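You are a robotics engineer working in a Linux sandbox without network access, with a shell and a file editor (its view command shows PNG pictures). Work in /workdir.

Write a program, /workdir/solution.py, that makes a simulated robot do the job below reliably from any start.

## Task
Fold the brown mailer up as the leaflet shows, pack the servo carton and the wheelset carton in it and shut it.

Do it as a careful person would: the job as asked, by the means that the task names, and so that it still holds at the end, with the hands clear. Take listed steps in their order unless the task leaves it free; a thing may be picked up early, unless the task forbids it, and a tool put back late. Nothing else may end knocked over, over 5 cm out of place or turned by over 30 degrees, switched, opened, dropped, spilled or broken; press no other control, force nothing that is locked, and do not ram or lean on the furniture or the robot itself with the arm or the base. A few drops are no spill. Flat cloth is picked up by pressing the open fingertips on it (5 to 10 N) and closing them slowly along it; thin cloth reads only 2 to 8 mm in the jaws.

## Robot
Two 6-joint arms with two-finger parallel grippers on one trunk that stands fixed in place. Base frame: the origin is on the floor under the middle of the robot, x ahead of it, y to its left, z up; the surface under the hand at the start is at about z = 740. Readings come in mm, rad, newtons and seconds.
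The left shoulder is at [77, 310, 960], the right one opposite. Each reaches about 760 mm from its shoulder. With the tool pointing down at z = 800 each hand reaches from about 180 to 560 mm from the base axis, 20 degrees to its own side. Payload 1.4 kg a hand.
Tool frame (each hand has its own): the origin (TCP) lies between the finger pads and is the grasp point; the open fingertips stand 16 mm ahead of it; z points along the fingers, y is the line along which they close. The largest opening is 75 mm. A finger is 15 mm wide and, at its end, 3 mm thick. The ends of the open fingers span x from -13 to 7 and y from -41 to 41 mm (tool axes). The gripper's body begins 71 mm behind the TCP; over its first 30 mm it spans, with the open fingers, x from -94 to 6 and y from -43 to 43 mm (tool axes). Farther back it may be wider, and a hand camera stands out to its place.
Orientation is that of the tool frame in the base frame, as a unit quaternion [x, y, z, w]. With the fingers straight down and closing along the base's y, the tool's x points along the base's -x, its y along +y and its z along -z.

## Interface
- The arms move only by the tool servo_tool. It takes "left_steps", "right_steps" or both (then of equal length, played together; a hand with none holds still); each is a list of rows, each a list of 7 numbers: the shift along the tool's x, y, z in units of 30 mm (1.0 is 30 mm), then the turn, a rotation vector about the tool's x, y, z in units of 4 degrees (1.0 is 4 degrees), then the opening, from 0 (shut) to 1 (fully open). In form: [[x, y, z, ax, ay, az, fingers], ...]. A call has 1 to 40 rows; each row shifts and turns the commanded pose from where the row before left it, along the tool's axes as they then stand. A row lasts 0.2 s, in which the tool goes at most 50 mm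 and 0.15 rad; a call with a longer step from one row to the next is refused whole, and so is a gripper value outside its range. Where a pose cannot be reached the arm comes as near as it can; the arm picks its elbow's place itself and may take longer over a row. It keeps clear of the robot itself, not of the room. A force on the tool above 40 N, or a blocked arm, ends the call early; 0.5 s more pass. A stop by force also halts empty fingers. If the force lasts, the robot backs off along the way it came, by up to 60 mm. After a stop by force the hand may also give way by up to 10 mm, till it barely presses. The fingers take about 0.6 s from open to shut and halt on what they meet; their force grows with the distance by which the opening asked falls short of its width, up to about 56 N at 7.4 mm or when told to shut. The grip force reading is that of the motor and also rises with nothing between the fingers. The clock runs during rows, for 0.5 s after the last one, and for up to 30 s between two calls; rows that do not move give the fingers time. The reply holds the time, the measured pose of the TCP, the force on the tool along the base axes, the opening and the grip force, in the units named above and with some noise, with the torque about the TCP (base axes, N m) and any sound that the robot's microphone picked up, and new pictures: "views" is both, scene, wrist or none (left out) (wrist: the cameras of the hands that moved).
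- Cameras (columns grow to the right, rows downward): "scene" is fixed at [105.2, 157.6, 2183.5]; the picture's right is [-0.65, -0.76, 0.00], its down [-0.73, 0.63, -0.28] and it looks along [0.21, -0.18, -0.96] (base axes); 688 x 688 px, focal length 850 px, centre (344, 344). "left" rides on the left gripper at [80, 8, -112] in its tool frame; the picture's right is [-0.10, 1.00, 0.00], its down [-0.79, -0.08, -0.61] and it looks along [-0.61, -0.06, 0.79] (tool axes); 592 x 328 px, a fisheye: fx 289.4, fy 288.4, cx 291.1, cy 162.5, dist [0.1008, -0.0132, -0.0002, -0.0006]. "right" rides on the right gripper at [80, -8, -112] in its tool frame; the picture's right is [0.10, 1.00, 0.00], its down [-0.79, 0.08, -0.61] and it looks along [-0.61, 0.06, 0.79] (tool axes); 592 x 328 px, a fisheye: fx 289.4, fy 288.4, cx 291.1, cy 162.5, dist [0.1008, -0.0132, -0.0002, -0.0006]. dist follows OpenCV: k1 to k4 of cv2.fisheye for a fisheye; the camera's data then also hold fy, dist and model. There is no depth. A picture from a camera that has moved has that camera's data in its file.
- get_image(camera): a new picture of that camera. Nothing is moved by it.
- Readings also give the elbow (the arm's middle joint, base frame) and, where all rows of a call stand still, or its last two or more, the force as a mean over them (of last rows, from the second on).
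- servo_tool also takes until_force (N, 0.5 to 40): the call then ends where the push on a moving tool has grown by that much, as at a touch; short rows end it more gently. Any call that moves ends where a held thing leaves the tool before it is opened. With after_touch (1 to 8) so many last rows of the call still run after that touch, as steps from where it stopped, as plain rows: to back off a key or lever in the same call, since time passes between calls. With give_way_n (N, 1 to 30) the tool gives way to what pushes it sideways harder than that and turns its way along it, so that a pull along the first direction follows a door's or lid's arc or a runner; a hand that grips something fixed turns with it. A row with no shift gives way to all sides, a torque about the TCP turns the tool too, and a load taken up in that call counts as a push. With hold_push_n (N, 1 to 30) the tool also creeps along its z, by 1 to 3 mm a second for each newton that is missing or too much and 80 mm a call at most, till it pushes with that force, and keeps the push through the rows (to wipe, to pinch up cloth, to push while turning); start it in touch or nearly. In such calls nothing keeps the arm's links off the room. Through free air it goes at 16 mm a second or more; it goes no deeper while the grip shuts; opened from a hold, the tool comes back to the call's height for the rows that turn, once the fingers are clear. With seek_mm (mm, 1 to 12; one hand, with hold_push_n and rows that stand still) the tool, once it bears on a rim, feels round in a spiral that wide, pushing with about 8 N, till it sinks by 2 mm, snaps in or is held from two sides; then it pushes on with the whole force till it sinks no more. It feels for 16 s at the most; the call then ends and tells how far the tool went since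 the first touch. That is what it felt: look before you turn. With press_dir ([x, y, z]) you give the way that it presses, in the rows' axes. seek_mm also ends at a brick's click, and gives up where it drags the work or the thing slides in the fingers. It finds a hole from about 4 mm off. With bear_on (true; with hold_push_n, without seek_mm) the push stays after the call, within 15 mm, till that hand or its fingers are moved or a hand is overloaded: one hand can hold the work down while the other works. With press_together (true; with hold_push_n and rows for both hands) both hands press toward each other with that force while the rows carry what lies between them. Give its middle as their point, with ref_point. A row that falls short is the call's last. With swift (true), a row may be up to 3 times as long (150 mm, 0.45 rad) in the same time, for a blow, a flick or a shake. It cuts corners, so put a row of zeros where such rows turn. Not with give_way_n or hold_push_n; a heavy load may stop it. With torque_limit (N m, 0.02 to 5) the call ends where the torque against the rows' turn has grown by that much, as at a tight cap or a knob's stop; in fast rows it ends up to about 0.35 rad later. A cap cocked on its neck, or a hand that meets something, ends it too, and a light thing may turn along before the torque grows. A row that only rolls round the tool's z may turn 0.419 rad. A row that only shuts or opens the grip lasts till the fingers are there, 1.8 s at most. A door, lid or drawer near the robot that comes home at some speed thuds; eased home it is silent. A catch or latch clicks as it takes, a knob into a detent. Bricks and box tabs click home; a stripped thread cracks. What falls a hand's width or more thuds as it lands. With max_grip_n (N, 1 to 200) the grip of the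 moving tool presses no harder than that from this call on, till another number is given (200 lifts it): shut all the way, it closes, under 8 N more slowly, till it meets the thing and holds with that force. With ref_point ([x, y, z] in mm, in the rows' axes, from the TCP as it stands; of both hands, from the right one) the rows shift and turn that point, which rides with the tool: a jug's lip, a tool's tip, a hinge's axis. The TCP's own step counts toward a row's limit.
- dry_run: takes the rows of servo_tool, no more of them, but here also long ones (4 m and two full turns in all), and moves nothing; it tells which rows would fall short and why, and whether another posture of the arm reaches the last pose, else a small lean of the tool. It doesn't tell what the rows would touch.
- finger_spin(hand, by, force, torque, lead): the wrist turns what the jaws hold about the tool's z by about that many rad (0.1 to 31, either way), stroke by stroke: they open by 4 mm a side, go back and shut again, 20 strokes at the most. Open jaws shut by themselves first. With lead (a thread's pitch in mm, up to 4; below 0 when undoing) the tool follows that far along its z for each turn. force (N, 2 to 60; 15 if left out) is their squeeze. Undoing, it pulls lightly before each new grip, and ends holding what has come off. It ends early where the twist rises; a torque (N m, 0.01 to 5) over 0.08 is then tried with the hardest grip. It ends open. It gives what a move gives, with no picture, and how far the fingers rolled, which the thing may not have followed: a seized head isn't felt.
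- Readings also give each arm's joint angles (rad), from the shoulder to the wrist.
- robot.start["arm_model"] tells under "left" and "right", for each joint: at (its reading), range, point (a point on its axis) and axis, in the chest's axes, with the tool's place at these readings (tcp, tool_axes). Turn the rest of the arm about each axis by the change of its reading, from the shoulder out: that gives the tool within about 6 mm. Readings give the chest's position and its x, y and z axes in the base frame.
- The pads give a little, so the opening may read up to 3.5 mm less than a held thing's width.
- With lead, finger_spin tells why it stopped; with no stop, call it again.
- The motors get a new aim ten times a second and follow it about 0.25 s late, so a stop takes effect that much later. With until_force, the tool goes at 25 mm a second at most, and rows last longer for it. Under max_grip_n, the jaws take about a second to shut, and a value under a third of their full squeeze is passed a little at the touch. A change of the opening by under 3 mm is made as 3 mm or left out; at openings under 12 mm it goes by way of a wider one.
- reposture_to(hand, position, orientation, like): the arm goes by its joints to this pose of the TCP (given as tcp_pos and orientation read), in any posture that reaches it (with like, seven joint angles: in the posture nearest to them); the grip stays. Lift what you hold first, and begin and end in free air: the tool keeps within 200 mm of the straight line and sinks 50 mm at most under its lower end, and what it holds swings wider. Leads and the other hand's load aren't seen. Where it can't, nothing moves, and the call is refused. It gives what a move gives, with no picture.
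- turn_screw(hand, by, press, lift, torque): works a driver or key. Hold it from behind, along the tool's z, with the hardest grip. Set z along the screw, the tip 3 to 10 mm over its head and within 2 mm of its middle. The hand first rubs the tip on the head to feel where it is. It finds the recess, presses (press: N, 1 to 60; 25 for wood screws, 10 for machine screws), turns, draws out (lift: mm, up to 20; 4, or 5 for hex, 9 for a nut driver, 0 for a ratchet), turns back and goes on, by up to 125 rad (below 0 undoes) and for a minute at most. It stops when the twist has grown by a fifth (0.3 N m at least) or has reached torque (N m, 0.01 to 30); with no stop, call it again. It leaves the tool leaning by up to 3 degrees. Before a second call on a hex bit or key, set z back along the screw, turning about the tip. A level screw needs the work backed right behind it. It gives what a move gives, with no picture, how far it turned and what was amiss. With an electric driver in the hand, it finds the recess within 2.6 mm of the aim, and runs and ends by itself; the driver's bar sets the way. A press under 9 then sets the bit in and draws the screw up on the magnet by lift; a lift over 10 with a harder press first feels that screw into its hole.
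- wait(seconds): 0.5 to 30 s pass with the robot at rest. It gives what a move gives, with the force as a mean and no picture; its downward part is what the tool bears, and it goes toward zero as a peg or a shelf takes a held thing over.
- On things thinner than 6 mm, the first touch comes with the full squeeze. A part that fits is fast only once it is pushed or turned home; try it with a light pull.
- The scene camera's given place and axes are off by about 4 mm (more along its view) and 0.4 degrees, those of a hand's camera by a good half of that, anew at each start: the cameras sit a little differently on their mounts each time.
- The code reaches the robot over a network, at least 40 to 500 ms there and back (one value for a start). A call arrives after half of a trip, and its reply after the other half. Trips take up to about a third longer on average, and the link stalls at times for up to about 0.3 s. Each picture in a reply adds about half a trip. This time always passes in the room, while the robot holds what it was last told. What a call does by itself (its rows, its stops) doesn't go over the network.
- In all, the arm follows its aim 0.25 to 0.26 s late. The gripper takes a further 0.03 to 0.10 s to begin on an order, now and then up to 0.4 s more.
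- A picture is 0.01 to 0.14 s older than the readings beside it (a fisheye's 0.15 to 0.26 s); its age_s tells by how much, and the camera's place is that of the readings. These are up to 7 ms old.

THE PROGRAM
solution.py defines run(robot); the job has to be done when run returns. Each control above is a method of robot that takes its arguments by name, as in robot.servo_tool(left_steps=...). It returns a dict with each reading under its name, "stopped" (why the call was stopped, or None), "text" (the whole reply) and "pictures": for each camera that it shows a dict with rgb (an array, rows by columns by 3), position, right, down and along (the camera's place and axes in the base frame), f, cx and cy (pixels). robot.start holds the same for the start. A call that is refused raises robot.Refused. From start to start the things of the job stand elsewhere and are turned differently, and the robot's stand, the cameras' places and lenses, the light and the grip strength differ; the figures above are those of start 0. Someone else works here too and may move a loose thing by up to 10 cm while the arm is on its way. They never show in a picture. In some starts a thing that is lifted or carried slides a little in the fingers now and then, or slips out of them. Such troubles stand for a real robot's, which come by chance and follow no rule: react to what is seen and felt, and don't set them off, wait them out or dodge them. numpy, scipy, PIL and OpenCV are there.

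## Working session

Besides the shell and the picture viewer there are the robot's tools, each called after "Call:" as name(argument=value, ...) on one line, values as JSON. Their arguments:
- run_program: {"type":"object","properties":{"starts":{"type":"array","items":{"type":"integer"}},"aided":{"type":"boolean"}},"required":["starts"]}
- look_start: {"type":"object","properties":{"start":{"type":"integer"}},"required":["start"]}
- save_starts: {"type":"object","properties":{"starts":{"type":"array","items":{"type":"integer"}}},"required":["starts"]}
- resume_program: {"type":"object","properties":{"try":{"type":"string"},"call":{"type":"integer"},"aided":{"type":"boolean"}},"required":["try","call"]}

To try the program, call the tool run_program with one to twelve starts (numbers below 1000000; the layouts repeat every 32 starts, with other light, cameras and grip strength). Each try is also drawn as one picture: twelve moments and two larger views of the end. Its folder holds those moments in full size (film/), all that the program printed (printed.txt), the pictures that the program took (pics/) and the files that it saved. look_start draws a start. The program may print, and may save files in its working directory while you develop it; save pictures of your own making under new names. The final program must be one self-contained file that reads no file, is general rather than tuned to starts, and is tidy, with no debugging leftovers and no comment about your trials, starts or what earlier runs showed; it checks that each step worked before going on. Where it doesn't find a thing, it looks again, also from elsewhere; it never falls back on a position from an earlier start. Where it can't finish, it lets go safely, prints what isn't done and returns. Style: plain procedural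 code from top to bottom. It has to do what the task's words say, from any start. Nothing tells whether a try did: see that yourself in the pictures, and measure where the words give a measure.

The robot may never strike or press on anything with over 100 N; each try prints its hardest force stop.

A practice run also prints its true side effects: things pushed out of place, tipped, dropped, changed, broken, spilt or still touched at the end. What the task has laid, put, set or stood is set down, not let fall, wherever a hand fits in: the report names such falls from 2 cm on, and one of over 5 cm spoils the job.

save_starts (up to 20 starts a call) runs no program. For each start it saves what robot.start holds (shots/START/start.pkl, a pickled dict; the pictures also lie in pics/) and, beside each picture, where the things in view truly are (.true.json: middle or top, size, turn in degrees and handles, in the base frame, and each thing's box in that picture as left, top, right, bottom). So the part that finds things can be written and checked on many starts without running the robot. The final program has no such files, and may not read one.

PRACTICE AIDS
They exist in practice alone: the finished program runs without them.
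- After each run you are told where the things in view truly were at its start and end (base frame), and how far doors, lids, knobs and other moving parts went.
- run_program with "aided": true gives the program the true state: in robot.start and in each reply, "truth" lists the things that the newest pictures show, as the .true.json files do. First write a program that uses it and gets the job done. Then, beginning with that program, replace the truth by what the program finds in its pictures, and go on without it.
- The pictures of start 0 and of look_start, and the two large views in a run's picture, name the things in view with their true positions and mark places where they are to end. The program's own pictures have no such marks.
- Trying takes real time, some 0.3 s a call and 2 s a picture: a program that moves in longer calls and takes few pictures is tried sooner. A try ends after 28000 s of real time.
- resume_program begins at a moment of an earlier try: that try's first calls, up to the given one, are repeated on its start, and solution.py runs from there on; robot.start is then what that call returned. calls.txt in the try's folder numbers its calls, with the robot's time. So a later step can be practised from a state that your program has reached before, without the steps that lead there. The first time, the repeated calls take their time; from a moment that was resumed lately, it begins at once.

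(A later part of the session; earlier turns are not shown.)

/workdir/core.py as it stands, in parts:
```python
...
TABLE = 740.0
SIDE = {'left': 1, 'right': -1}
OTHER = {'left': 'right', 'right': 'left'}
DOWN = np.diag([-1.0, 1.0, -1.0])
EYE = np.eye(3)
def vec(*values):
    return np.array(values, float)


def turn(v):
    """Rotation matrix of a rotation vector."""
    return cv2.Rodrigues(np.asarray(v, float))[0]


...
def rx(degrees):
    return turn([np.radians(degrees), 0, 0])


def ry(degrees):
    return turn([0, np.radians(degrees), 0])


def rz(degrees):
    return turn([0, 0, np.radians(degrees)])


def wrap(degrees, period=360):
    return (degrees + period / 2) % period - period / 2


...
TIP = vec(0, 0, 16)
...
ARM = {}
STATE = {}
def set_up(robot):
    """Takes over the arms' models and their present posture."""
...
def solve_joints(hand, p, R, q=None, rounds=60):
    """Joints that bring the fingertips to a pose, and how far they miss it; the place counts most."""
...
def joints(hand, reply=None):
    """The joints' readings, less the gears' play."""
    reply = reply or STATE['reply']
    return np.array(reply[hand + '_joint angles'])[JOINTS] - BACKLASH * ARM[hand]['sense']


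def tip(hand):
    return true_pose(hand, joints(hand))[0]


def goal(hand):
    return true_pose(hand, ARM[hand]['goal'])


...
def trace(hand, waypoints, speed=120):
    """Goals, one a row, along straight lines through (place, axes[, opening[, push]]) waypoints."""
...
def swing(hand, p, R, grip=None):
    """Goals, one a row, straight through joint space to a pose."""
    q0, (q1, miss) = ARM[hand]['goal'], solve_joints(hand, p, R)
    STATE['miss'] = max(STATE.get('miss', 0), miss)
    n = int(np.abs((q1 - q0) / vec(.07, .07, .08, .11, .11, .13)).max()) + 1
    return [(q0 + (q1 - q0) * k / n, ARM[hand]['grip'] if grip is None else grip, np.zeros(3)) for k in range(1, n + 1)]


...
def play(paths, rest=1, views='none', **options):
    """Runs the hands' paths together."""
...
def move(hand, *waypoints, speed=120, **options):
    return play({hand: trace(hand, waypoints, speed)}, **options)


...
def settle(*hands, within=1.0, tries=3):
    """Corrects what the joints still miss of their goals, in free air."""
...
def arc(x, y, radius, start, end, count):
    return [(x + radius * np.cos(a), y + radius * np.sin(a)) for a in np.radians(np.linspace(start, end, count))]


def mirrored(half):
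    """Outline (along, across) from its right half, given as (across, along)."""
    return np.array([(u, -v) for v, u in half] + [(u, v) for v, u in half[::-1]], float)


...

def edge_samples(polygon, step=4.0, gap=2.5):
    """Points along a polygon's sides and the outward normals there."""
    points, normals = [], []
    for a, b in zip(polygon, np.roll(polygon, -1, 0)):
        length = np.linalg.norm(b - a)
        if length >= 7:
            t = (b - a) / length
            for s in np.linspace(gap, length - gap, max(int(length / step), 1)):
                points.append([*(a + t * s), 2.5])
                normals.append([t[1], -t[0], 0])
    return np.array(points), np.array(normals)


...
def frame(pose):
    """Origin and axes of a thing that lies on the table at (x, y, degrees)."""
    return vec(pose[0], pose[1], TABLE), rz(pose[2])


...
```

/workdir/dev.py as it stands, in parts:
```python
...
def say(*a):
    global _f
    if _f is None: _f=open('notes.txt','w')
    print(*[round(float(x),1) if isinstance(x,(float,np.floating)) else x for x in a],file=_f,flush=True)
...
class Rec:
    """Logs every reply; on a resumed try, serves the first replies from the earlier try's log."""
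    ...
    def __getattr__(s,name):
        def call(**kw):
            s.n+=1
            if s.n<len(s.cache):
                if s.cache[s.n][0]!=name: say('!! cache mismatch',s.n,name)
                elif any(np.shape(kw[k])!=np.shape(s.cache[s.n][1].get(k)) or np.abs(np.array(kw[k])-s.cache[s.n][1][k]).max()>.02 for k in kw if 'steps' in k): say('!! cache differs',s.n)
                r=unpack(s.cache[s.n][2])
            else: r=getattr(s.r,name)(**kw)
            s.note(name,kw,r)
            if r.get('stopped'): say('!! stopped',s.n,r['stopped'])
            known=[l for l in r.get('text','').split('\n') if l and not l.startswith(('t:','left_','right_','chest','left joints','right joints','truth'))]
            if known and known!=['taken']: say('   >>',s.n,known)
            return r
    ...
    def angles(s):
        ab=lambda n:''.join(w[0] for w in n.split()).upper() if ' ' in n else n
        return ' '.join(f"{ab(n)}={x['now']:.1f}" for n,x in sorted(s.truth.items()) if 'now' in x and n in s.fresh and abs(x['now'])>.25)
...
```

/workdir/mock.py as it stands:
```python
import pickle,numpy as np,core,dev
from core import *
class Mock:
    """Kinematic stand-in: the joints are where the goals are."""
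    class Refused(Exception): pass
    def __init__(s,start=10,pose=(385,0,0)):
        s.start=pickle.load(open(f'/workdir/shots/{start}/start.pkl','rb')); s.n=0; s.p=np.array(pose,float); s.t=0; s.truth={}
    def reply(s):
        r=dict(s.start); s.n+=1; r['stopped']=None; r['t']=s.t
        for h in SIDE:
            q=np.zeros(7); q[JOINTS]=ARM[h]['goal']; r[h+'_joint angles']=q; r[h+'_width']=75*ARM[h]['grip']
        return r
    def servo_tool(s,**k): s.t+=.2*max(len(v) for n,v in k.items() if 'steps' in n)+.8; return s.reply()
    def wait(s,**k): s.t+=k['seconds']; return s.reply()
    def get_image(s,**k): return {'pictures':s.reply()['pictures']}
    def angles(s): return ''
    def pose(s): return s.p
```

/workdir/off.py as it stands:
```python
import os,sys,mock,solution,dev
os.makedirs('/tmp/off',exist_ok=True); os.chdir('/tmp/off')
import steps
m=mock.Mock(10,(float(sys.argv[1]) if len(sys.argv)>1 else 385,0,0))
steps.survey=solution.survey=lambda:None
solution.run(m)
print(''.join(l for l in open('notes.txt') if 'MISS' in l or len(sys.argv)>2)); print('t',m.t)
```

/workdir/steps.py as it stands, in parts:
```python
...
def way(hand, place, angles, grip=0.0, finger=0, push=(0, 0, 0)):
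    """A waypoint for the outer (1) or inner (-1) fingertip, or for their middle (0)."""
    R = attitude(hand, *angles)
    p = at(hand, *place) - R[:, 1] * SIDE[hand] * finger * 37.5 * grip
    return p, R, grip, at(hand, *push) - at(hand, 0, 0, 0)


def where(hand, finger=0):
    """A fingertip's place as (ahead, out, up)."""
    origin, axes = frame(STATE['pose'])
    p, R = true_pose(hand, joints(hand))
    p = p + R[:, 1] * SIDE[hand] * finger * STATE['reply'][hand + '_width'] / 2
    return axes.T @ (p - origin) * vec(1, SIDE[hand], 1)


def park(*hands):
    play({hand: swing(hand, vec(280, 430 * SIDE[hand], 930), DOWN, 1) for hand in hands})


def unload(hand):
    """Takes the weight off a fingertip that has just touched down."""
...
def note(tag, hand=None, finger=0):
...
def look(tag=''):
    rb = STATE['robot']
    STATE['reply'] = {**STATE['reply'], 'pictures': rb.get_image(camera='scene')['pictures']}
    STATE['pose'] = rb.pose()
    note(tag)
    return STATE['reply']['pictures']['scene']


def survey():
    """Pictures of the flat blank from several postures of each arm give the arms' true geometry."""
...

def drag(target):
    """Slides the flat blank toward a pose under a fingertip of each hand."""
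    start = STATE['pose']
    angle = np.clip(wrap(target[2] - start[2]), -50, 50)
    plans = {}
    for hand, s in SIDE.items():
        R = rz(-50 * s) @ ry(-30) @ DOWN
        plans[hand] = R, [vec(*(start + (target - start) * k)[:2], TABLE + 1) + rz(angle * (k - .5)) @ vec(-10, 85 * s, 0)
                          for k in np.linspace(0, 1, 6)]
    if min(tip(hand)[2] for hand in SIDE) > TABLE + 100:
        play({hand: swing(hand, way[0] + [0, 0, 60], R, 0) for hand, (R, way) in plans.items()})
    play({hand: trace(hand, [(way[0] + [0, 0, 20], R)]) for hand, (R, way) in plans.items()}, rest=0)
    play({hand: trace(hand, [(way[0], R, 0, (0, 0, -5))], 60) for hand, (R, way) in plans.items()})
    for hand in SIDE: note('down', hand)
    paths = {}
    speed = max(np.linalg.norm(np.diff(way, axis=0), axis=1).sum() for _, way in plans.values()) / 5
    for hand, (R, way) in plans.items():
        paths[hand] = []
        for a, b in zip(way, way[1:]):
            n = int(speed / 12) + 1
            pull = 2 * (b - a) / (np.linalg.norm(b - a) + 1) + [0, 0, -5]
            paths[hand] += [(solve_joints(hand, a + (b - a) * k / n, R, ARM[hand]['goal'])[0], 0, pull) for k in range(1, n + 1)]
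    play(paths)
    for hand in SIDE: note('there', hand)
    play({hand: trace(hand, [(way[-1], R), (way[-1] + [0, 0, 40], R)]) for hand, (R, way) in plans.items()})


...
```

View /workdir/v/a.png

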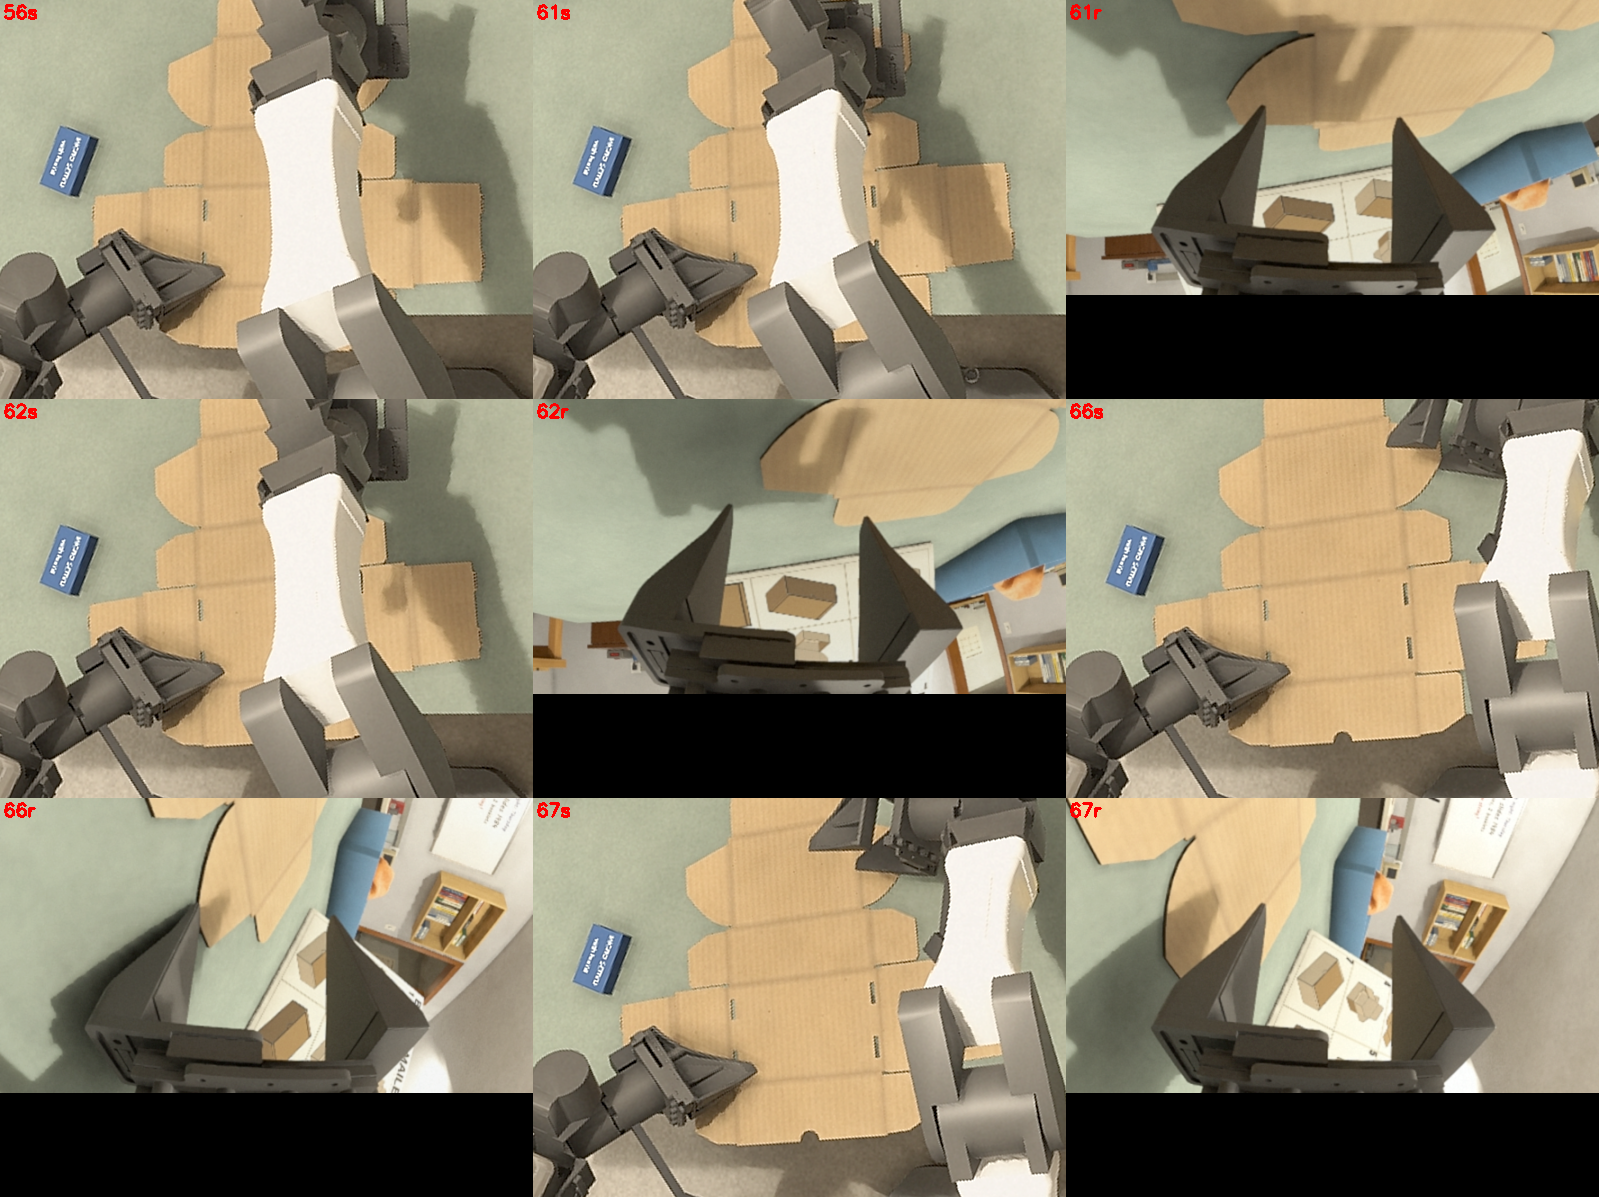

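```bash
cd /workdir && python3 - <<'E'
s=open('core.py').read()
old=s[s.index("def edge_samples"):]
model='''def both_sides(name, parent, hinge, outline):
    """A panel of the left side, from (along, across) corners, and its mirror image."""
    return {f'{hand} {name}': (parent.format(hand), vec(0, s * hinge, 1.5), vec(0, s, 0), np.array(outline[::s]) * [1, s])
            for hand, s in SIDE.items()}


def across(parent, hinge, outline):
    """A panel whose crease runs from left to right, from the (across, along) corners of its right half."""
    return parent, vec(hinge, 0, 1.5), vec(np.sign(hinge), 0, 0), mirrored(outline)


# Each panel: what it hangs on, a point of that crease, the way it points when flat, and its outline.
PANELS = {
    'base': (None, None, None, mirrored([(88, -54), (88, 54)])),
    'front wall': across('base', -54, arc(0, -119.2, 11, 90, 0, 4) + [(85, -119.2), (85, -54)]),
    'back wall': across('base', 54, [(85, 54), (85, 119)]),
    'lid': across('back wall', 119, [(77, 119), (77, 223.5)]),
    'tuck flap': across('lid', 223.5, [(72.8, 223.5)] + arc(52.8, 263.4, 20, 0, 90, 4)),
    **both_sides('front ear', 'front wall', 85, [(-117.5, 85), (-57, 85), (-60, 135.4), (-101, 135.4), (-116, 110)]),
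    **both_sides('back ear', 'back wall', 85, [(57, 85), (117.5, 85), (116, 110), (101, 135.4), (60, 135.4)]),
    **both_sides('outer wall', 'base', 88, [(-55.5, 88), (55.5, 88), (55.5, 153.3), (-55.5, 153.3)]),
    **both_sides('wall top', '{} outer wall', 153.3, [(-51.6, 153.3), (51.6, 153.3), (51.6, 160), (-51.6, 160)]),
    **both_sides('inner wall', '{} wall top', 160, [(-51.6, 160), (51.6, 160), (48.7, 224.4), (-48.7, 224.4)]),
    **both_sides('lid wing', 'lid', 77, [(121, 77), (218.3, 77), (198.3, 133.6), (166.5, 133.6), (148.5, 121), (133, 105.7),
                                         (124, 91)])}


def fold_up(folds):
    """For each panel, the turn and shift that take it from the flat blank to these crease angles."""
    placed = {'base': (EYE, np.zeros(3))}
    for name, (parent, hinge, outward, _) in list(PANELS.items())[1:]:
        R0, t0 = placed[parent]
        R = turn(vec(outward[1], -outward[0], 0) * np.radians(folds.get(name, 0)))
        placed[name] = R0 @ R, R0 @ (hinge - R @ hinge) + t0
    return placed


'''
s=s.replace(old,model+old)
open('core.py','w').write(s)
d=open('dev.py').read()
d=d.replace("'truth'))]","'truth','stops so far','taken')) and 'stopped in row' not in l]").replace("say('!! stopped',s.n,r['stopped'])","say('!! stopped',s.n,r['stopped'][:75])")
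d+='''    def folds(s):
        return {n:x['now'] for n,x in s.truth.items() if 'now' in x}
'''
open('dev.py','w').write(d)
E
grep -m2 ">>" runs/014_start15/notes.txt | cut -c1-300
cat > col.py <<'E'
"""Offline clearance between the grippers, the table and the card."""
from core import *
import steps
def cloud(hand,grip):
    parts={}
    for f,nm in ((1,'outer'),(-1,'inner')):
        P=[]
        for z in np.r_[16:-71:-3.]:
            back=np.interp(z,[-71,-55,-35,16],[-90,-90,-50,-4]); th=np.interp(z,[-71,-60,-27,-7,16],[25,25,13,6.5,2])
            for x in np.linspace(back,8,max(3,int((8-back)/6))):
                for y in (0,th): P.append((x,f*SIDE[hand]*(37.5*grip+y),z))
        P=np.array(P); parts[nm+'-tip']=P[P[:,2]>0]; parts[nm]=P[P[:,2]<=0]
    box=lambda a,b:np.stack(np.meshgrid(*[np.linspace(l,h,int((h-l)/8)+2) for l,h in zip(a,b)]),-1).reshape(-1,3)
    parts['body']=np.vstack([box((-94,-43,-101),(6,43,-71)),box((-80,-35,-200),(-8,35,-101))])
    parts['cam']=np.vstack([box((62,-28,-140),(105,28,-98)),box((0,-20,-135),(70,20,-110))])
    return parts
def world(hand,w):
    o,A=frame(STATE['pose']); p,R,g=w[:3]
    return {k:((P-TIP)@R.T+p-o)@A for k,P in cloud(hand,g).items()}
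def dist(P,name,placed):
    R,t=placed[name]; Q=(P-t)@R; poly=PANELS[name][3]
    a=poly[None]; b=np.roll(poly,-1,0)[None]; q=Q[:,None,:2]
    s=np.clip(((q-a)*(b-a)).sum(-1)/((b-a)**2).sum(-1),0,1); d=np.linalg.norm(q-a-s[...,None]*(b-a),axis=-1).min(1)
    cross=((a[...,1]>q[...,1])!=(b[...,1]>q[...,1]))&(q[...,0]<a[...,0]+(q[...,1]-a[...,1])*(b-a)[...,0]/((b-a)[...,1]+1e-9))
    d[cross.sum(1)%2==1]=0
    return np.hypot(d,np.maximum(np.abs(Q[:,2]-1.5)-1.5,0)).min()
def ab(n): return ''.join(w[0] for w in n.split()).upper() if ' ' in n else n
def check(ws,folds,lim=8,tag=''):
    placed=fold_up(folds); out=[]; W={h:world(h,w) for h,w in ws.items()}
    for h,parts in W.items():
        q,m=solve_joints(h,*ws[h][:2]); o=[]
        if m>.5: o.append(f'MISS{m:.0f}')
        for k,P in parts.items():
            near=[f'{ab(n)}{d:.0f}' for n in PANELS if (d:=dist(P,n,placed))<lim]
            if P[:,2].min()<lim: near.append(f'T{P[:,2].min():.0f}')
            if near: o.append(k+':'+','.join(near))
        out.append(h[0]+str(np.degrees(q).round().astype(int).tolist())+' '+' '.join(o))
    if len(W)==2:
        from scipy.spatial import cKDTree
        A,B=[np.vstack(list(p.values())) for p in W.values()]
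        out.append(f'hands{cKDTree(A).query(B)[0].min():.0f}')
    print(tag,' | '.join(out))
def draw(scenes,name='v/a.png',size=400):
    rows=[]
    for ws,folds in scenes:
        placed=fold_up(folds); ims=[]
        for V in (np.array([[0,-1,0],[-1,0,0],[0,0,1.]]),np.array([[0,-1,0],[0,0,-1],[-1,0,0.]]),np.array([[1,0,0],[0,0,-1],[0,-1,0.]])):
            im=np.full((size*3//4,size,3),255,'u1'); s=size/520; c=np.array([size/2,size*(.45 if V[1,0] else .7)])
            f=lambda P:np.int32((P@V.T)[:,:2]*s+c)
            for h,w in ws.items():
                for k,P in world(h,w).items(): cv2.polylines(im,[cv2.convexHull(f(P))],1,(200,0,0) if h=='left' else (0,0,200),1)
            for n,(R,t) in placed.items():
                cv2.polylines(im,[f(np.c_[PANELS[n][3],np.full(len(PANELS[n][3]),1.5)]@R.T+t)],1,(0,120,0),1)
            ims.append(im)
        rows.append(np.hstack(ims))
    cv2.imwrite(name,np.vstack(rows))
def start(X=380):
    import mock
    set_up(mock.Mock()); STATE['pose']=vec(X,0,0)
def F(**k):
    names={ab(n):n for n in PANELS}; out={}
    for a,v in k.items():
        for b in ([a] if a in names else ['L'+a,'R'+a]): out[names[b]]=v
    return out
E
cat > t.py <<'E'
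from col import *; from steps import *
start(380)
for ang in ((30,15,-20),(35,20,-30),(40,20,-20),(30,25,-30)):
  check({'left':way('left',(182,35,3),ang),'right':way('right',(182,140,0),(10,30,0),1,1)},{},tag=str(ang))
for a in (0,25,50):
  check({'left':way('left',(182,35,3),(35,20,-30)),'right':way('right',(182,77+56*np.cos(np.radians(a)),56*np.sin(np.radians(a))),(10,30,0),1,1)},F(RLW=a),tag=str(a))
for ang in ((55,10,-15),(55,20,-25),(62,0,-15),(65,10,-25),(45,20,-25)):
  check({'right':way('right',(180,115,1),ang)},F(RLW=22),tag=str(ang))
H=way('left',(-42,60,3),(55,5,-35))
sc=[({'left':H,'right':way('right',p,a)},F(BW=b)) for p,a,b in (((170,70,45),(65,10,-15),22),((84,70,46),(65,10,-8),55),((54,70,55),(65,5,0),90),((14,60,35),(60,0,0),140))]
for w,f in sc: check(w,f)
draw(sc[1:])
E
python3 t.py
```

```text
   >> 42 ['stops so far: 1, the hardest at 40 N', 'stopped in row 4 (left hand): the force on the tool passed its limit at 40 N (the readings are from after the stop); the commanded pose is now the measured one']
   >> 43 ['stops so far: 1, the hardest at 40 N']
(30, 15, -20) l[21, 58, 77, 14, 79, 48] outer-tip:lid0,T0 inner-tip:lid0,T1 | r[20, 52, 85, 12, 92, 22] outer-tip:RLW6,T-4 inner-tip:lid6 | hands84
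(35, 20, -30) l[23, 53, 92, -5, 87, 60] outer-tip:lid0,T-0 inner-tip:lid0,T1 | r[20, 52, 85, 12, 92, 22] outer-tip:RLW6,T-4 inner-tip:lid6 | hands68
(40, 20, -20) l[20, 55, 92, -9, 76, 53] outer-tip:lid0,T-0 outer:lid7 inner-tip:lid0,T1 | r[20, 52, 85, 12, 92, 22] outer-tip:RLW6,T-4 inner-tip:lid6 | hands93
(30, 25, -30) l[26, 53, 90, -1, 95, 61] outer-tip:lid0,T-1 inner-tip:lid0,T0 | r[20, 52, 85, 12, 92, 22] outer-tip:RLW6,T-4 inner-tip:lid6 | hands53
0 l[23, 53, 92, -5, 87, 60] outer-tip:lid0,T-0 inner-tip:lid0,T1 | r[21, 52, 84, 13, 92, 23] outer-tip:RLW0,T-4 inner-tip:lid6 | hands61
25 l[23, 53, 92, -5, 87, 60] outer-tip:lid0,T-0 inner-tip:lid0,T1 | r[22, 50, 82, 17, 93, 24] outer-tip:RLW0 | hands56
50 l[23, 53, 92, -5, 87, 60] outer-tip:lid0,T-0 inner-tip:lid0,T1 | r[23, 49, 79, 21, 93, 25] outer-tip:RLW0 | hands45
(55, 10, -15) r[4, 61, 88, -6, 45, 40] outer-tip:T-1 outer:RLW6,T6 inner-tip:RLW4,T0 inner:RLW0
(55, 20, -25) r[8, 55, 109, -36, 62, 57] outer-tip:T-2 outer:RLW4,T5 inner-tip:RLW4,T-1 inner:RLW0
(62, 0, -15) r[2, 70, 72, 9, 32, 33] outer-tip:T-1 outer:T5 inner-tip:RLW6,T1 inner:RLW2 body:T4
(65, 10, -25) r[3, 62, 101, -38, 45, 59] outer-tip:T-1 outer:T3 inner-tip:RLW6,T0 inner:RLW2,T8 body:T-2
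(45, 20, -25) r[10, 51, 105, -21, 70, 52] outer-tip:RLW6,T-2 outer:RLW0,T7 inner-tip:RLW2,T-1 inner:RLW0
 l[25, 46, 155, -74, 71, 72] outer-tip:base0,FW2,LOW8,T1 outer:base6,FW5,LOW7 inner-tip:base0,FW4,T3 | r[8, 57, 96, -24, 41, 54] outer-tip:lid0,RLW0 outer:lid7,RLW0 inner-tip:lid0,RLW0 inner:RLW0 | hands207
 l[25, 46, 155, -74, 71, 72] outer-tip:base0,FW2,LOW8,T1 outer:base6,FW5,LOW7 inner-tip:base0,FW4,T3 | r[9, 48, 115, -29, 36, 47] outer-tip:BW0,lid5,RBE0,RLW4 outer:BW4,RBE0,RLW3 inner-tip:BW0,lid2,RBE0,RLW1 inner:BW4,RBE0,RLW0 | hands177
 l[25, 46, 155, -74, 71, 72] outer-tip:base0,FW2,LOW8,T1 outer:base6,FW5,LOW7 inner-tip:base0,FW4,T3 | r[9, 48, 108, -4, 28, 29] outer-tip:BW0,lid8,RBE0 outer:BW1,RBE0,RLW6 inner-tip:BW0,lid3,RBE1,RLW4 inner:BW1,lid7,RBE0,RLW0 body:RLW0 | hands163
 l[25, 46, 155, -74, 71, 72] outer-tip:base0,FW2,LOW8,T1 outer:base6,FW5,LOW7 inner-tip:base0,FW4,T3 inner:LLW1 body:LLW0 | r[12, 47, 111, 2, 32, 23] outer-tip:BW0,lid2,RLW6 outer:BW0,lid1,RBE0,RLW3 inner-tip:BW0,lid1,RLW6 inner:BW0,lid1,RBE5,RLW3 | hands129
```

View /workdir/v/a.png

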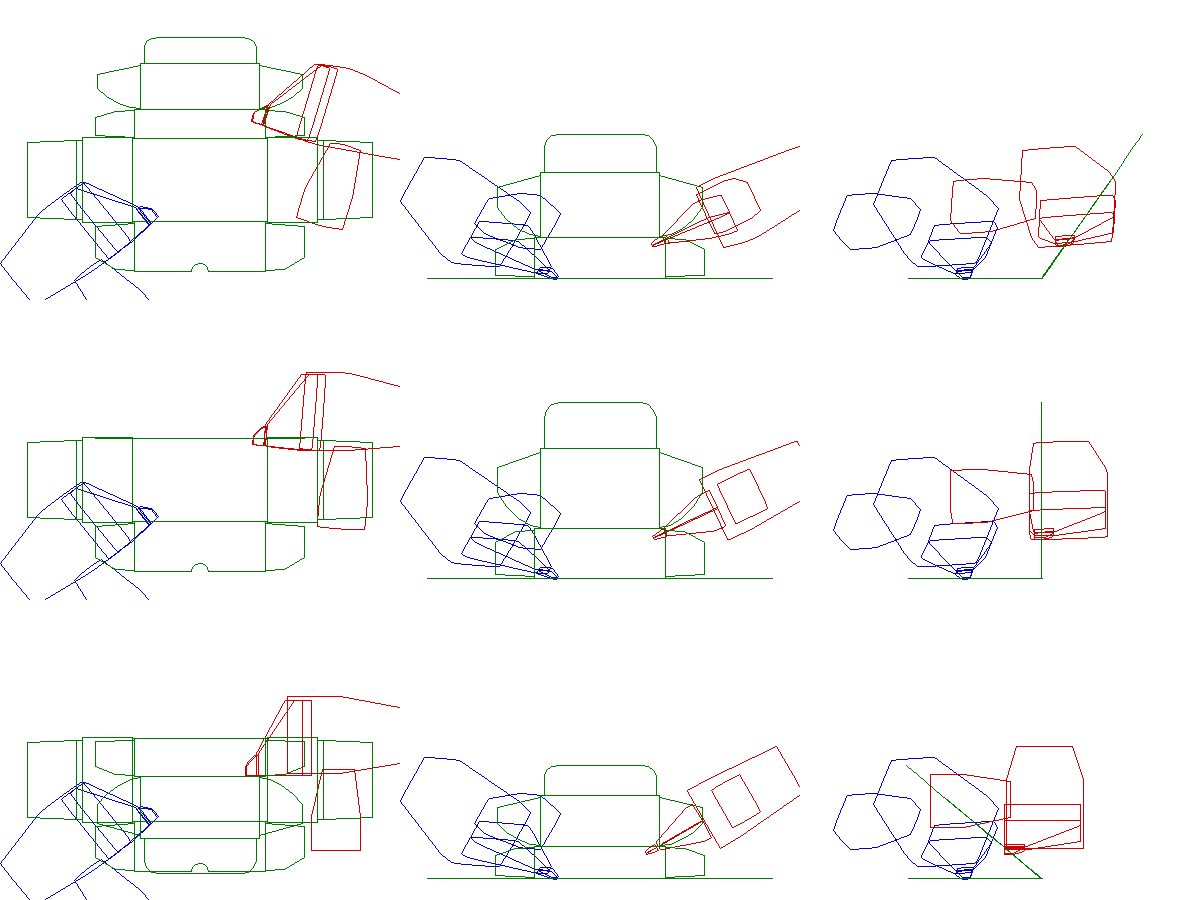

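```bash
cd /workdir && cat >> col.py <<'E'
def inside(Q,poly):
    a=poly[None]; b=np.roll(poly,-1,0)[None]; q=Q[:,None,:2]
    return (((a[...,1]>q[...,1])!=(b[...,1]>q[...,1]))&(q[...,0]<a[...,0]+(q[...,1]-a[...,1])*(b-a)[...,0]/((b-a)[...,1]+1e-9))).sum(1)%2==1
def pen(hand,w,folds,names):
    """How far the hand reaches through each panel from its outer face."""
    P=np.vstack(list(world(hand,w).values())); placed=fold_up(folds); out={}
    for n in PANELS:
        if ab(n) in names:
            R,t=placed[n]; Q=(P-t)@R; m=inside(Q,PANELS[n][3])&(Q[:,2]<70)
            out[ab(n)]=round(float(Q[m,2].max())) if m.any() else None
    out['T']=round(float(P[:,2].min()))
    q,m=solve_joints(hand,*w[:2]); out['q']=np.degrees(q).round().astype(int).tolist()+([f'MISS{m:.0f}'] if m>.5 else [])
    return out
E
cat > t.py <<'E'
from col import *; from steps import *
def bw(b,r,off=8):
    a=np.radians(b); return (54+r*np.cos(a)+off*np.sin(a),66,1.5+r*np.sin(a)-off*np.cos(a))
for X,yaw in ((385,0),(385,-20)):
  start(X); STATE['pose'][2]=yaw
  print('yaw',yaw)
  for p,ang in (((178,150,8),(58,0,-10)),((178,105,8),(58,0,-10)),((165,85,30),(68,0,-5))):
    print(p,ang,pen('right',way('right',p,ang),F(),[]))
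  for b,r,ang in ((35,90,(75,0,0)),(50,65,(78,0,5)),(50,65,(78,0,15)),(70,55,(75,0,5)),(70,55,(72,0,15)),(90,52,(65,0,8)),(90,52,(50,-8,0)),(115,52,(55,-5,0)),(140,52,(45,0,0)),(140,52,(35,0,0))):
    print(b,r,ang,pen('right',way('right',bw(b,r),ang),F(BW=b),['BW','lid','RLW','RBE']))
  for p,ang,g in (((-54,55,40),(0,30,90),0),((-54,55,40),(0,38,90),0),((0,178,3),(0,35,90),1),((15,45,3),(0,35,90),.9)):
    print(p,ang,pen('left',way('left',p,ang,g),F(),[]))
  print(pen('left',way('left',(-128,45,0),(-10,30,90),1,-1),F(),[]),where.__name__)
start(385)
for t in (10,-10):
  for f in (1,-1):
    w=way('left',(-128,45,0),(t,30,90),1,f); print(t,f,{k:P[P[:,2].argmin()].round() for k,P in world('left',w).items() if 'tip' in k})
E
python3 t.py
```

```text
yaw 0
(178, 150, 8) (58, 0, -10) {'T': 6, 'q': [-1, 75, 55, 36, 33, 16]}
(178, 105, 8) (58, 0, -10) {'T': 6, 'q': [4, 73, 59, 26, 35, 25]}
(165, 85, 30) (68, 0, -5) {'T': 23, 'q': [5, 74, 60, 24, 24, 25]}
35 90 (75, 0, 0) {'BW': None, 'lid': 4, 'RBE': None, 'RLW': 32, 'T': 28, 'q': [7, 71, 68, 18, 16, 24]}
50 65 (78, 0, 5) {'BW': 3, 'lid': -4, 'RBE': -3, 'RLW': 9, 'T': 22, 'q': [7, 72, 67, 32, 12, 10]}
50 65 (78, 0, 15) {'BW': 1, 'lid': 1, 'RBE': -5, 'RLW': 8, 'T': 22, 'q': [8, 90, 27, 81, 14, -22, 'MISS19']}
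70 55 (75, 0, 5) {'BW': 3, 'lid': -19, 'RBE': 1, 'RLW': -1, 'T': 31, 'q': [8, 65, 77, 27, 15, 10]}
70 55 (72, 0, 15) {'BW': 2, 'lid': -15, 'RBE': -2, 'RLW': 1, 'T': 36, 'q': [9, 82, 40, 76, 19, -19]}
90 52 (65, 0, 8) {'BW': 2, 'lid': None, 'RBE': -1, 'RLW': -2, 'T': 51, 'q': [10, 60, 79, 38, 25, 4]}
90 52 (50, -8, 0) {'BW': 1, 'lid': -1, 'RBE': -2, 'RLW': -2, 'T': 52, 'q': [12, 58, 75, 45, 40, 10]}
115 52 (55, -5, 0) {'BW': 1, 'lid': -6, 'RBE': -4, 'RLW': -7, 'T': 50, 'q': [12, 51, 91, 29, 35, 13]}
140 52 (45, 0, 0) {'BW': 0, 'lid': -10, 'RBE': -14, 'RLW': -14, 'T': 40, 'q': [15, 43, 104, 19, 47, 21]}
140 52 (35, 0, 0) {'BW': 0, 'lid': -11, 'RBE': -19, 'RLW': -15, 'T': 40, 'q': [18, 41, 100, 26, 57, 22]}
(-54, 55, 40) (0, 30, 90) {'T': 36, 'q': [35, 23, 124, 15, 66, -51]}
(-54, 55, 40) (0, 38, 90) {'T': 35, 'q': [32, 22, 129, 7, 58, -52]}
(0, 178, 3) (0, 35, 90) {'T': -2, 'q': [9, 32, 122, 20, 56, -79]}
(15, 45, 3) (0, 35, 90) {'T': -2, 'q': [29, 39, 110, 13, 60, -56]}
{'T': -4, 'q': [45, 22, 140, -11, 76, -44]} where
yaw -20
(178, 150, 8) (58, 0, -10) {'T': 6, 'q': [-8, 53, 108, -11, 38, 37]}
(178, 105, 8) (58, 0, -10) {'T': 6, 'q': [-2, 54, 106, -17, 41, 45]}
(165, 85, 30) (68, 0, -5) {'T': 23, 'q': [-1, 56, 107, -28, 32, 50]}
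35 90 (75, 0, 0) {'BW': None, 'lid': 4, 'RBE': None, 'RLW': 32, 'T': 28, 'q': [2, 57, 112, -43, 26, 57]}
50 65 (78, 0, 5) {'BW': 3, 'lid': -4, 'RBE': -3, 'RLW': 9, 'T': 22, 'q': [3, 58, 115, -48, 21, 57]}
50 65 (78, 0, 15) {'BW': 1, 'lid': 1, 'RBE': -5, 'RLW': 8, 'T': 22, 'q': [3, 59, 101, -13, 14, 34]}
70 55 (75, 0, 5) {'BW': 3, 'lid': -19, 'RBE': 1, 'RLW': -1, 'T': 31, 'q': [4, 53, 121, -44, 24, 54]}
70 55 (72, 0, 15) {'BW': 2, 'lid': -15, 'RBE': -2, 'RLW': 1, 'T': 36, 'q': [5, 53, 106, -7, 20, 29]}
90 52 (65, 0, 8) {'BW': 2, 'lid': None, 'RBE': -1, 'RLW': -2, 'T': 51, 'q': [7, 44, 120, -19, 31, 39]}
90 52 (50, -8, 0) {'BW': 1, 'lid': -1, 'RBE': -2, 'RLW': -2, 'T': 52, 'q': [10, 40, 112, 6, 43, 36]}
115 52 (55, -5, 0) {'BW': 1, 'lid': -6, 'RBE': -4, 'RLW': -7, 'T': 50, 'q': [11, 37, 124, -13, 42, 43]}
140 52 (45, 0, 0) {'BW': 0, 'lid': -10, 'RBE': -14, 'RLW': -14, 'T': 40, 'q': [17, 31, 130, -12, 55, 46]}
140 52 (35, 0, 0) {'BW': 0, 'lid': -11, 'RBE': -19, 'RLW': -15, 'T': 40, 'q': [20, 30, 123, 3, 64, 46]}
(-54, 55, 40) (0, 30, 90) {'T': 36, 'q': [30, 30, 111, 33, 61, -78]}
(-54, 55, 40) (0, 38, 90) {'T': 35, 'q': [26, 31, 113, 32, 52, -82]}
(0, 178, 3) (0, 35, 90) {'T': -2, 'q': [9, 48, 90, 49, 56, -103]}
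(15, 45, 3) (0, 35, 90) {'T': -2, 'q': [28, 48, 92, 35, 55, -81]}
{'T': -4, 'q': [34, 24, 135, 4, 63, -74]} where
10 1 {'outer-tip': array([-127.,   52.,   -4.]), 'inner-tip': array([-203.,   52.,    9.])}
10 -1 {'outer-tip': array([-53.,  52., -17.]), 'inner-tip': array([-129.,   52.,   -4.])}
-10 1 {'outer-tip': array([-127.,   52.,   -4.]), 'inner-tip': array([-203.,   52.,  -17.])}
-10 -1 {'outer-tip': array([-53.,  52.,   9.]), 'inner-tip': array([-129.,   52.,   -4.])}
```

```bash
cd /workdir && python3 - <<'E'
s=open('steps.py').read()
s=s[:s.index("def drag(")]+'''def release(*hands):
    """Ends the hands' pushes where their fingertips have got to, and lifts them."""
    for hand in hands:
        ARM[hand].update(goal=joints(hand), trim=np.zeros(6))
    play({hand: trace(hand, [goal(hand), (goal(hand)[0] + [0, 0, 40], goal(hand)[1])]) for hand in hands})


def drag(target):
    """Slides the flat blank toward a pose under a fingertip of each hand."""
    start, down = STATE['pose'], vec(0, 0, -5)
    angle = np.clip(wrap(target[2] - start[2]), -50, 50)
    axes = {hand: rz(-50 * s) @ ry(-30) @ DOWN for hand, s in SIDE.items()}
    spots = {hand: [vec(*(start + (target - start) * k)[:2], TABLE + 4) + rz(angle * (k - .5)) @ vec(-10, 85 * s, 0)
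                    for k in np.linspace(0, 1, 6)] for hand, s in SIDE.items()}
    if min(tip(hand)[2] for hand in SIDE) > TABLE + 100:
        play({hand: swing(hand, spots[hand][0] + [0, 0, 60], axes[hand], 0) for hand in SIDE}, rest=0)
    play({hand: trace(hand, [(spots[hand][0] + [0, 0, 20], axes[hand])]) + trace_on(hand, [(spots[hand][0], axes[hand])], 40)
          for hand in SIDE}, rest=0)
    play({hand: trace(hand, [(spots[hand][0], axes[hand], 0, down)]) for hand in SIDE}, rest=0)
    for hand in SIDE: note('down', hand)
    shift = {hand: tip(hand) - spots[hand][0] for hand in SIDE}
    rows = int(max(np.linalg.norm(spots[hand][1] - spots[hand][0]) for hand in SIDE) / 14) + 1
    paths = {hand: [] for hand in SIDE}
    for hand in SIDE:
        for a, b in zip(spots[hand], spots[hand][1:]):
            pull = 3 * (b - a) / (np.linalg.norm(b - a) + .5)
            paths[hand] += [(solve_joints(hand, a + (b - a) * k / rows, axes[hand], ARM[hand]['goal'])[0], 0, down + pull)
                            for k in range(1, rows + 1)]
    play(paths)
    for _ in range(2):
        short = {hand: (spots[hand][-1] + shift[hand] - tip(hand)) * [1, 1, 0] for hand in SIDE}
        say('short', *short.values())
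        if max(np.linalg.norm(v) for v in short.values()) < 4:
            break
        play({hand: trace(hand, [(goal(hand)[0] + np.clip(short[hand], -20, 20), axes[hand], 0, ARM[hand]['push'])], 60)
              for hand in SIDE})
    release(*SIDE)


def hold(hand, ahead, out, grip, newtons):
    """Pins the card to the table with two spread fingertips, so that it cannot turn."""
    angles = (0, 35, 90)
    move(hand, way(hand, (ahead, out, 22), angles, grip), rest=0)
    move(hand, way(hand, (ahead, out, 4), angles, grip), speed=40, rest=0)
    note('touch', hand)
    move(hand, way(hand, (ahead, out, 4), angles, grip, push=(0, 0, -newtons)), speed=80)
    note('hold', hand)


def raise_front_wall(hand):
    """Lifts the front wall by the friction of one pad on its edge, stands it up and takes it by its faces."""
    other, angles, out, length = OTHER[hand], (-10, 28, 90), 52, 65.2
    play({other: swing(other, *way(other, (15, 45, 70), (0, 35, 90), .9)[:3]),
          hand: swing(hand, *way(hand, (-128, out, 70), angles, 1, -1)[:3])}, rest=0)
    hold(other, 15, 45, .9, 14)
    look('held')
    move(hand, way(hand, (-129, out, 16), angles, 1, -1))
    move(hand, way(hand, (-129, out, -3), angles, 1, -1), speed=30)
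    note('land', hand, -1)
    unload(hand)
    low = where(hand, -1)[2]
    move(hand, way(hand, (-116, out, low), angles, 1, -1, (4, 0, -1)), speed=40)
    note('edge', hand, -1)
    points = []
    for a in np.radians(np.arange(4, 65, 4)):
        radial, across = vec(-np.cos(a), 0, np.sin(a)), vec(np.sin(a), 0, np.cos(a))
        points.append(way(hand, vec(-54, out, low) + (length - 3) * radial, angles, 1, -1, across * (.5 + 1.5 * a) - 5 * radial))
    move(hand, *points, speed=25, views='both')
    note('peeled', hand, -1)
    move(hand, way(hand, (-56, out, 44), (0, 30, 90), 1, -1), speed=40)
    move(hand, pinch_way(hand), speed=30, rest=3, views='both', max_grip_n=30)
    note('pinched %.1f' % STATE['reply'][hand + '_width'], hand)
    release(other)


def pinch_way(hand, roll=0, grip=0):
    """The hand on the top of the front wall, with the mailer rolled about its edge on that hand's side."""
    out, up = (rx(-roll) @ vec(0, 52 - 88, 44))[1:] + [88, 0]
    return way(hand, (-54, out, up), (0, 30 + roll, 90), grip)


def carry(hand, target):
    STATE['pose'] = np.array(target, float)
    move(hand, pinch_way(hand), speed=70)
    settle(hand)


def behind_back_wall(hand, angle, radius, angles, push=0):
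    c, s = np.cos(np.radians(angle)), np.sin(np.radians(angle))
    return way(hand, (54 + radius * c + 8 * s, 70, 1.5 + radius * s - 8 * c), angles, 0, 0, push * vec(-s, 0, c))


def raise_back_wall(hand):
    other = OTHER[hand]
    play({hand: trace(hand, [way(hand, (60, 130, 70), (10, 30, 60))])}, rest=0)
    play({hand: swing(hand, *way(hand, (178, 165, 50), (58, 0, -8))[:3]), other: trace(other, [pinch_way(other, 8)], 40)}, views='both')
    note('rolled', hand)
    move(hand, way(hand, (178, 155, 9), (58, 0, -8)), way(hand, (178, 112, 9), (58, 0, -8)), speed=60, views='both')
    note('under', hand)
    move(other, pinch_way(other), speed=40)
    move(hand, way(hand, (140, 95, 15), (66, 0, 0)), way(hand, (105, 74, 23), (72, 0, 8)), speed=50, views='both')
    note('lifted', hand)
    move(hand, behind_back_wall(hand, 55, 55, (76, 0, 14), 1), behind_back_wall(hand, 85, 52, (65, 0, 10), 2), speed=40, views='both')
    note('upright', hand)
    move(hand, behind_back_wall(hand, 55, 55, (74, 0, 14)), speed=40, views='both')
    note('back', hand)
    move(other, pinch_way(other, grip=.6), way(other, (-54, 70, 95), (0, 30, 90), .6), way(other, (0, 178, 90), (0, 35, 90), 1))
    look('free')
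    hold(other, 0, 178, 1, 20)
    look('held')
    move(hand, behind_back_wall(hand, 70, 54, (72, 0, 14), 1), behind_back_wall(hand, 90, 52, (62, 0, 10), 2),
         behind_back_wall(hand, 115, 52, (52, -3, 3), 3), behind_back_wall(hand, 142, 52, (42, 0, 0), 5), speed=40, views='both')
    note('over', hand)
    STATE['robot'].wait(seconds=8)
    move(hand, behind_back_wall(hand, 115, 52, (52, -3, 3)), behind_back_wall(hand, 90, 52, (62, 0, 10)),
         way(hand, (90, 80, 48), (65, 0, 10)), speed=60, views='both')
    note('done', hand)
'''
s=s.replace("""    play({hand: trace(hand, [(spots[hand][0] + [0, 0, 20], axes[hand])]) + trace_on(hand, [(spots[hand][0], axes[hand])], 40)
          for hand in SIDE}, rest=0)
""","""    play({hand: trace(hand, [(spots[hand][0] + [0, 0, 18], axes[hand])]) for hand in SIDE}, rest=0)
    play({hand: trace(hand, [(spots[hand][0], axes[hand])], 40) for hand in SIDE}, rest=0)
""")
open('steps.py','w').write(s)
E
cat > solution.py <<'E'
import sys; sys.path.insert(0,'/workdir')
from steps import *
from dev import Rec
def begin(robot):
    set_up(robot); park('left','right'); look('start'); survey()
    target=vec(max(400,min(STATE['pose'][0],470)),-30,0)
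    for k in range(4):
        off=target-STATE['pose']; off[2]=wrap(off[2])
        if np.abs(off[:2]).max()<15 and abs(off[2])<6: break
        drag(target); look('dragged')
    play({h:trace(h,[(goal(h)[0]+[0,60*SIDE[h],50],goal(h)[1])]) for h in SIDE})
def run(robot):
    robot=Rec(robot) if hasattr(robot,'dry_run') else robot
    begin(robot)
    raise_front_wall('left')
    carry('left',(400,-30,-15)); look('carried')
    raise_back_wall('right')
E
python3 off.py 400
```

```text
52 85 upright r [66.8 71.  52.3] F [ 0.4  0.5 -0.6] MISS 9.9
53 87 back r [84.8 69.8 43.4] F [ 0.4  0.5 -0.6] MISS 9.5

t 109.99999999999999
```

```bash
cd /workdir && sed -i "s/    def pose(s): return s.p/    def pose(s): return STATE.get('pose',s.p)/" mock.py && python3 off.py 400 && cat > nt.sh <<'E'
#!/bin/bash
# nt.sh run-prefix from-call
for d in runs/$1*; do echo "== $d"; awk -v f=${2:-0} '{n=($1=="!!"||$1==">>")?($1=="!!"?$3:$2):$1; if(n+0>0) last=n+0; if(last>=f) print}' $d/notes.txt | sed 's/  */ /g; s/\[ /[/g; s/ \]/]/g' | cut -c1-200; done
E
chmod +x nt.sh
```

```text
t 109.2
```

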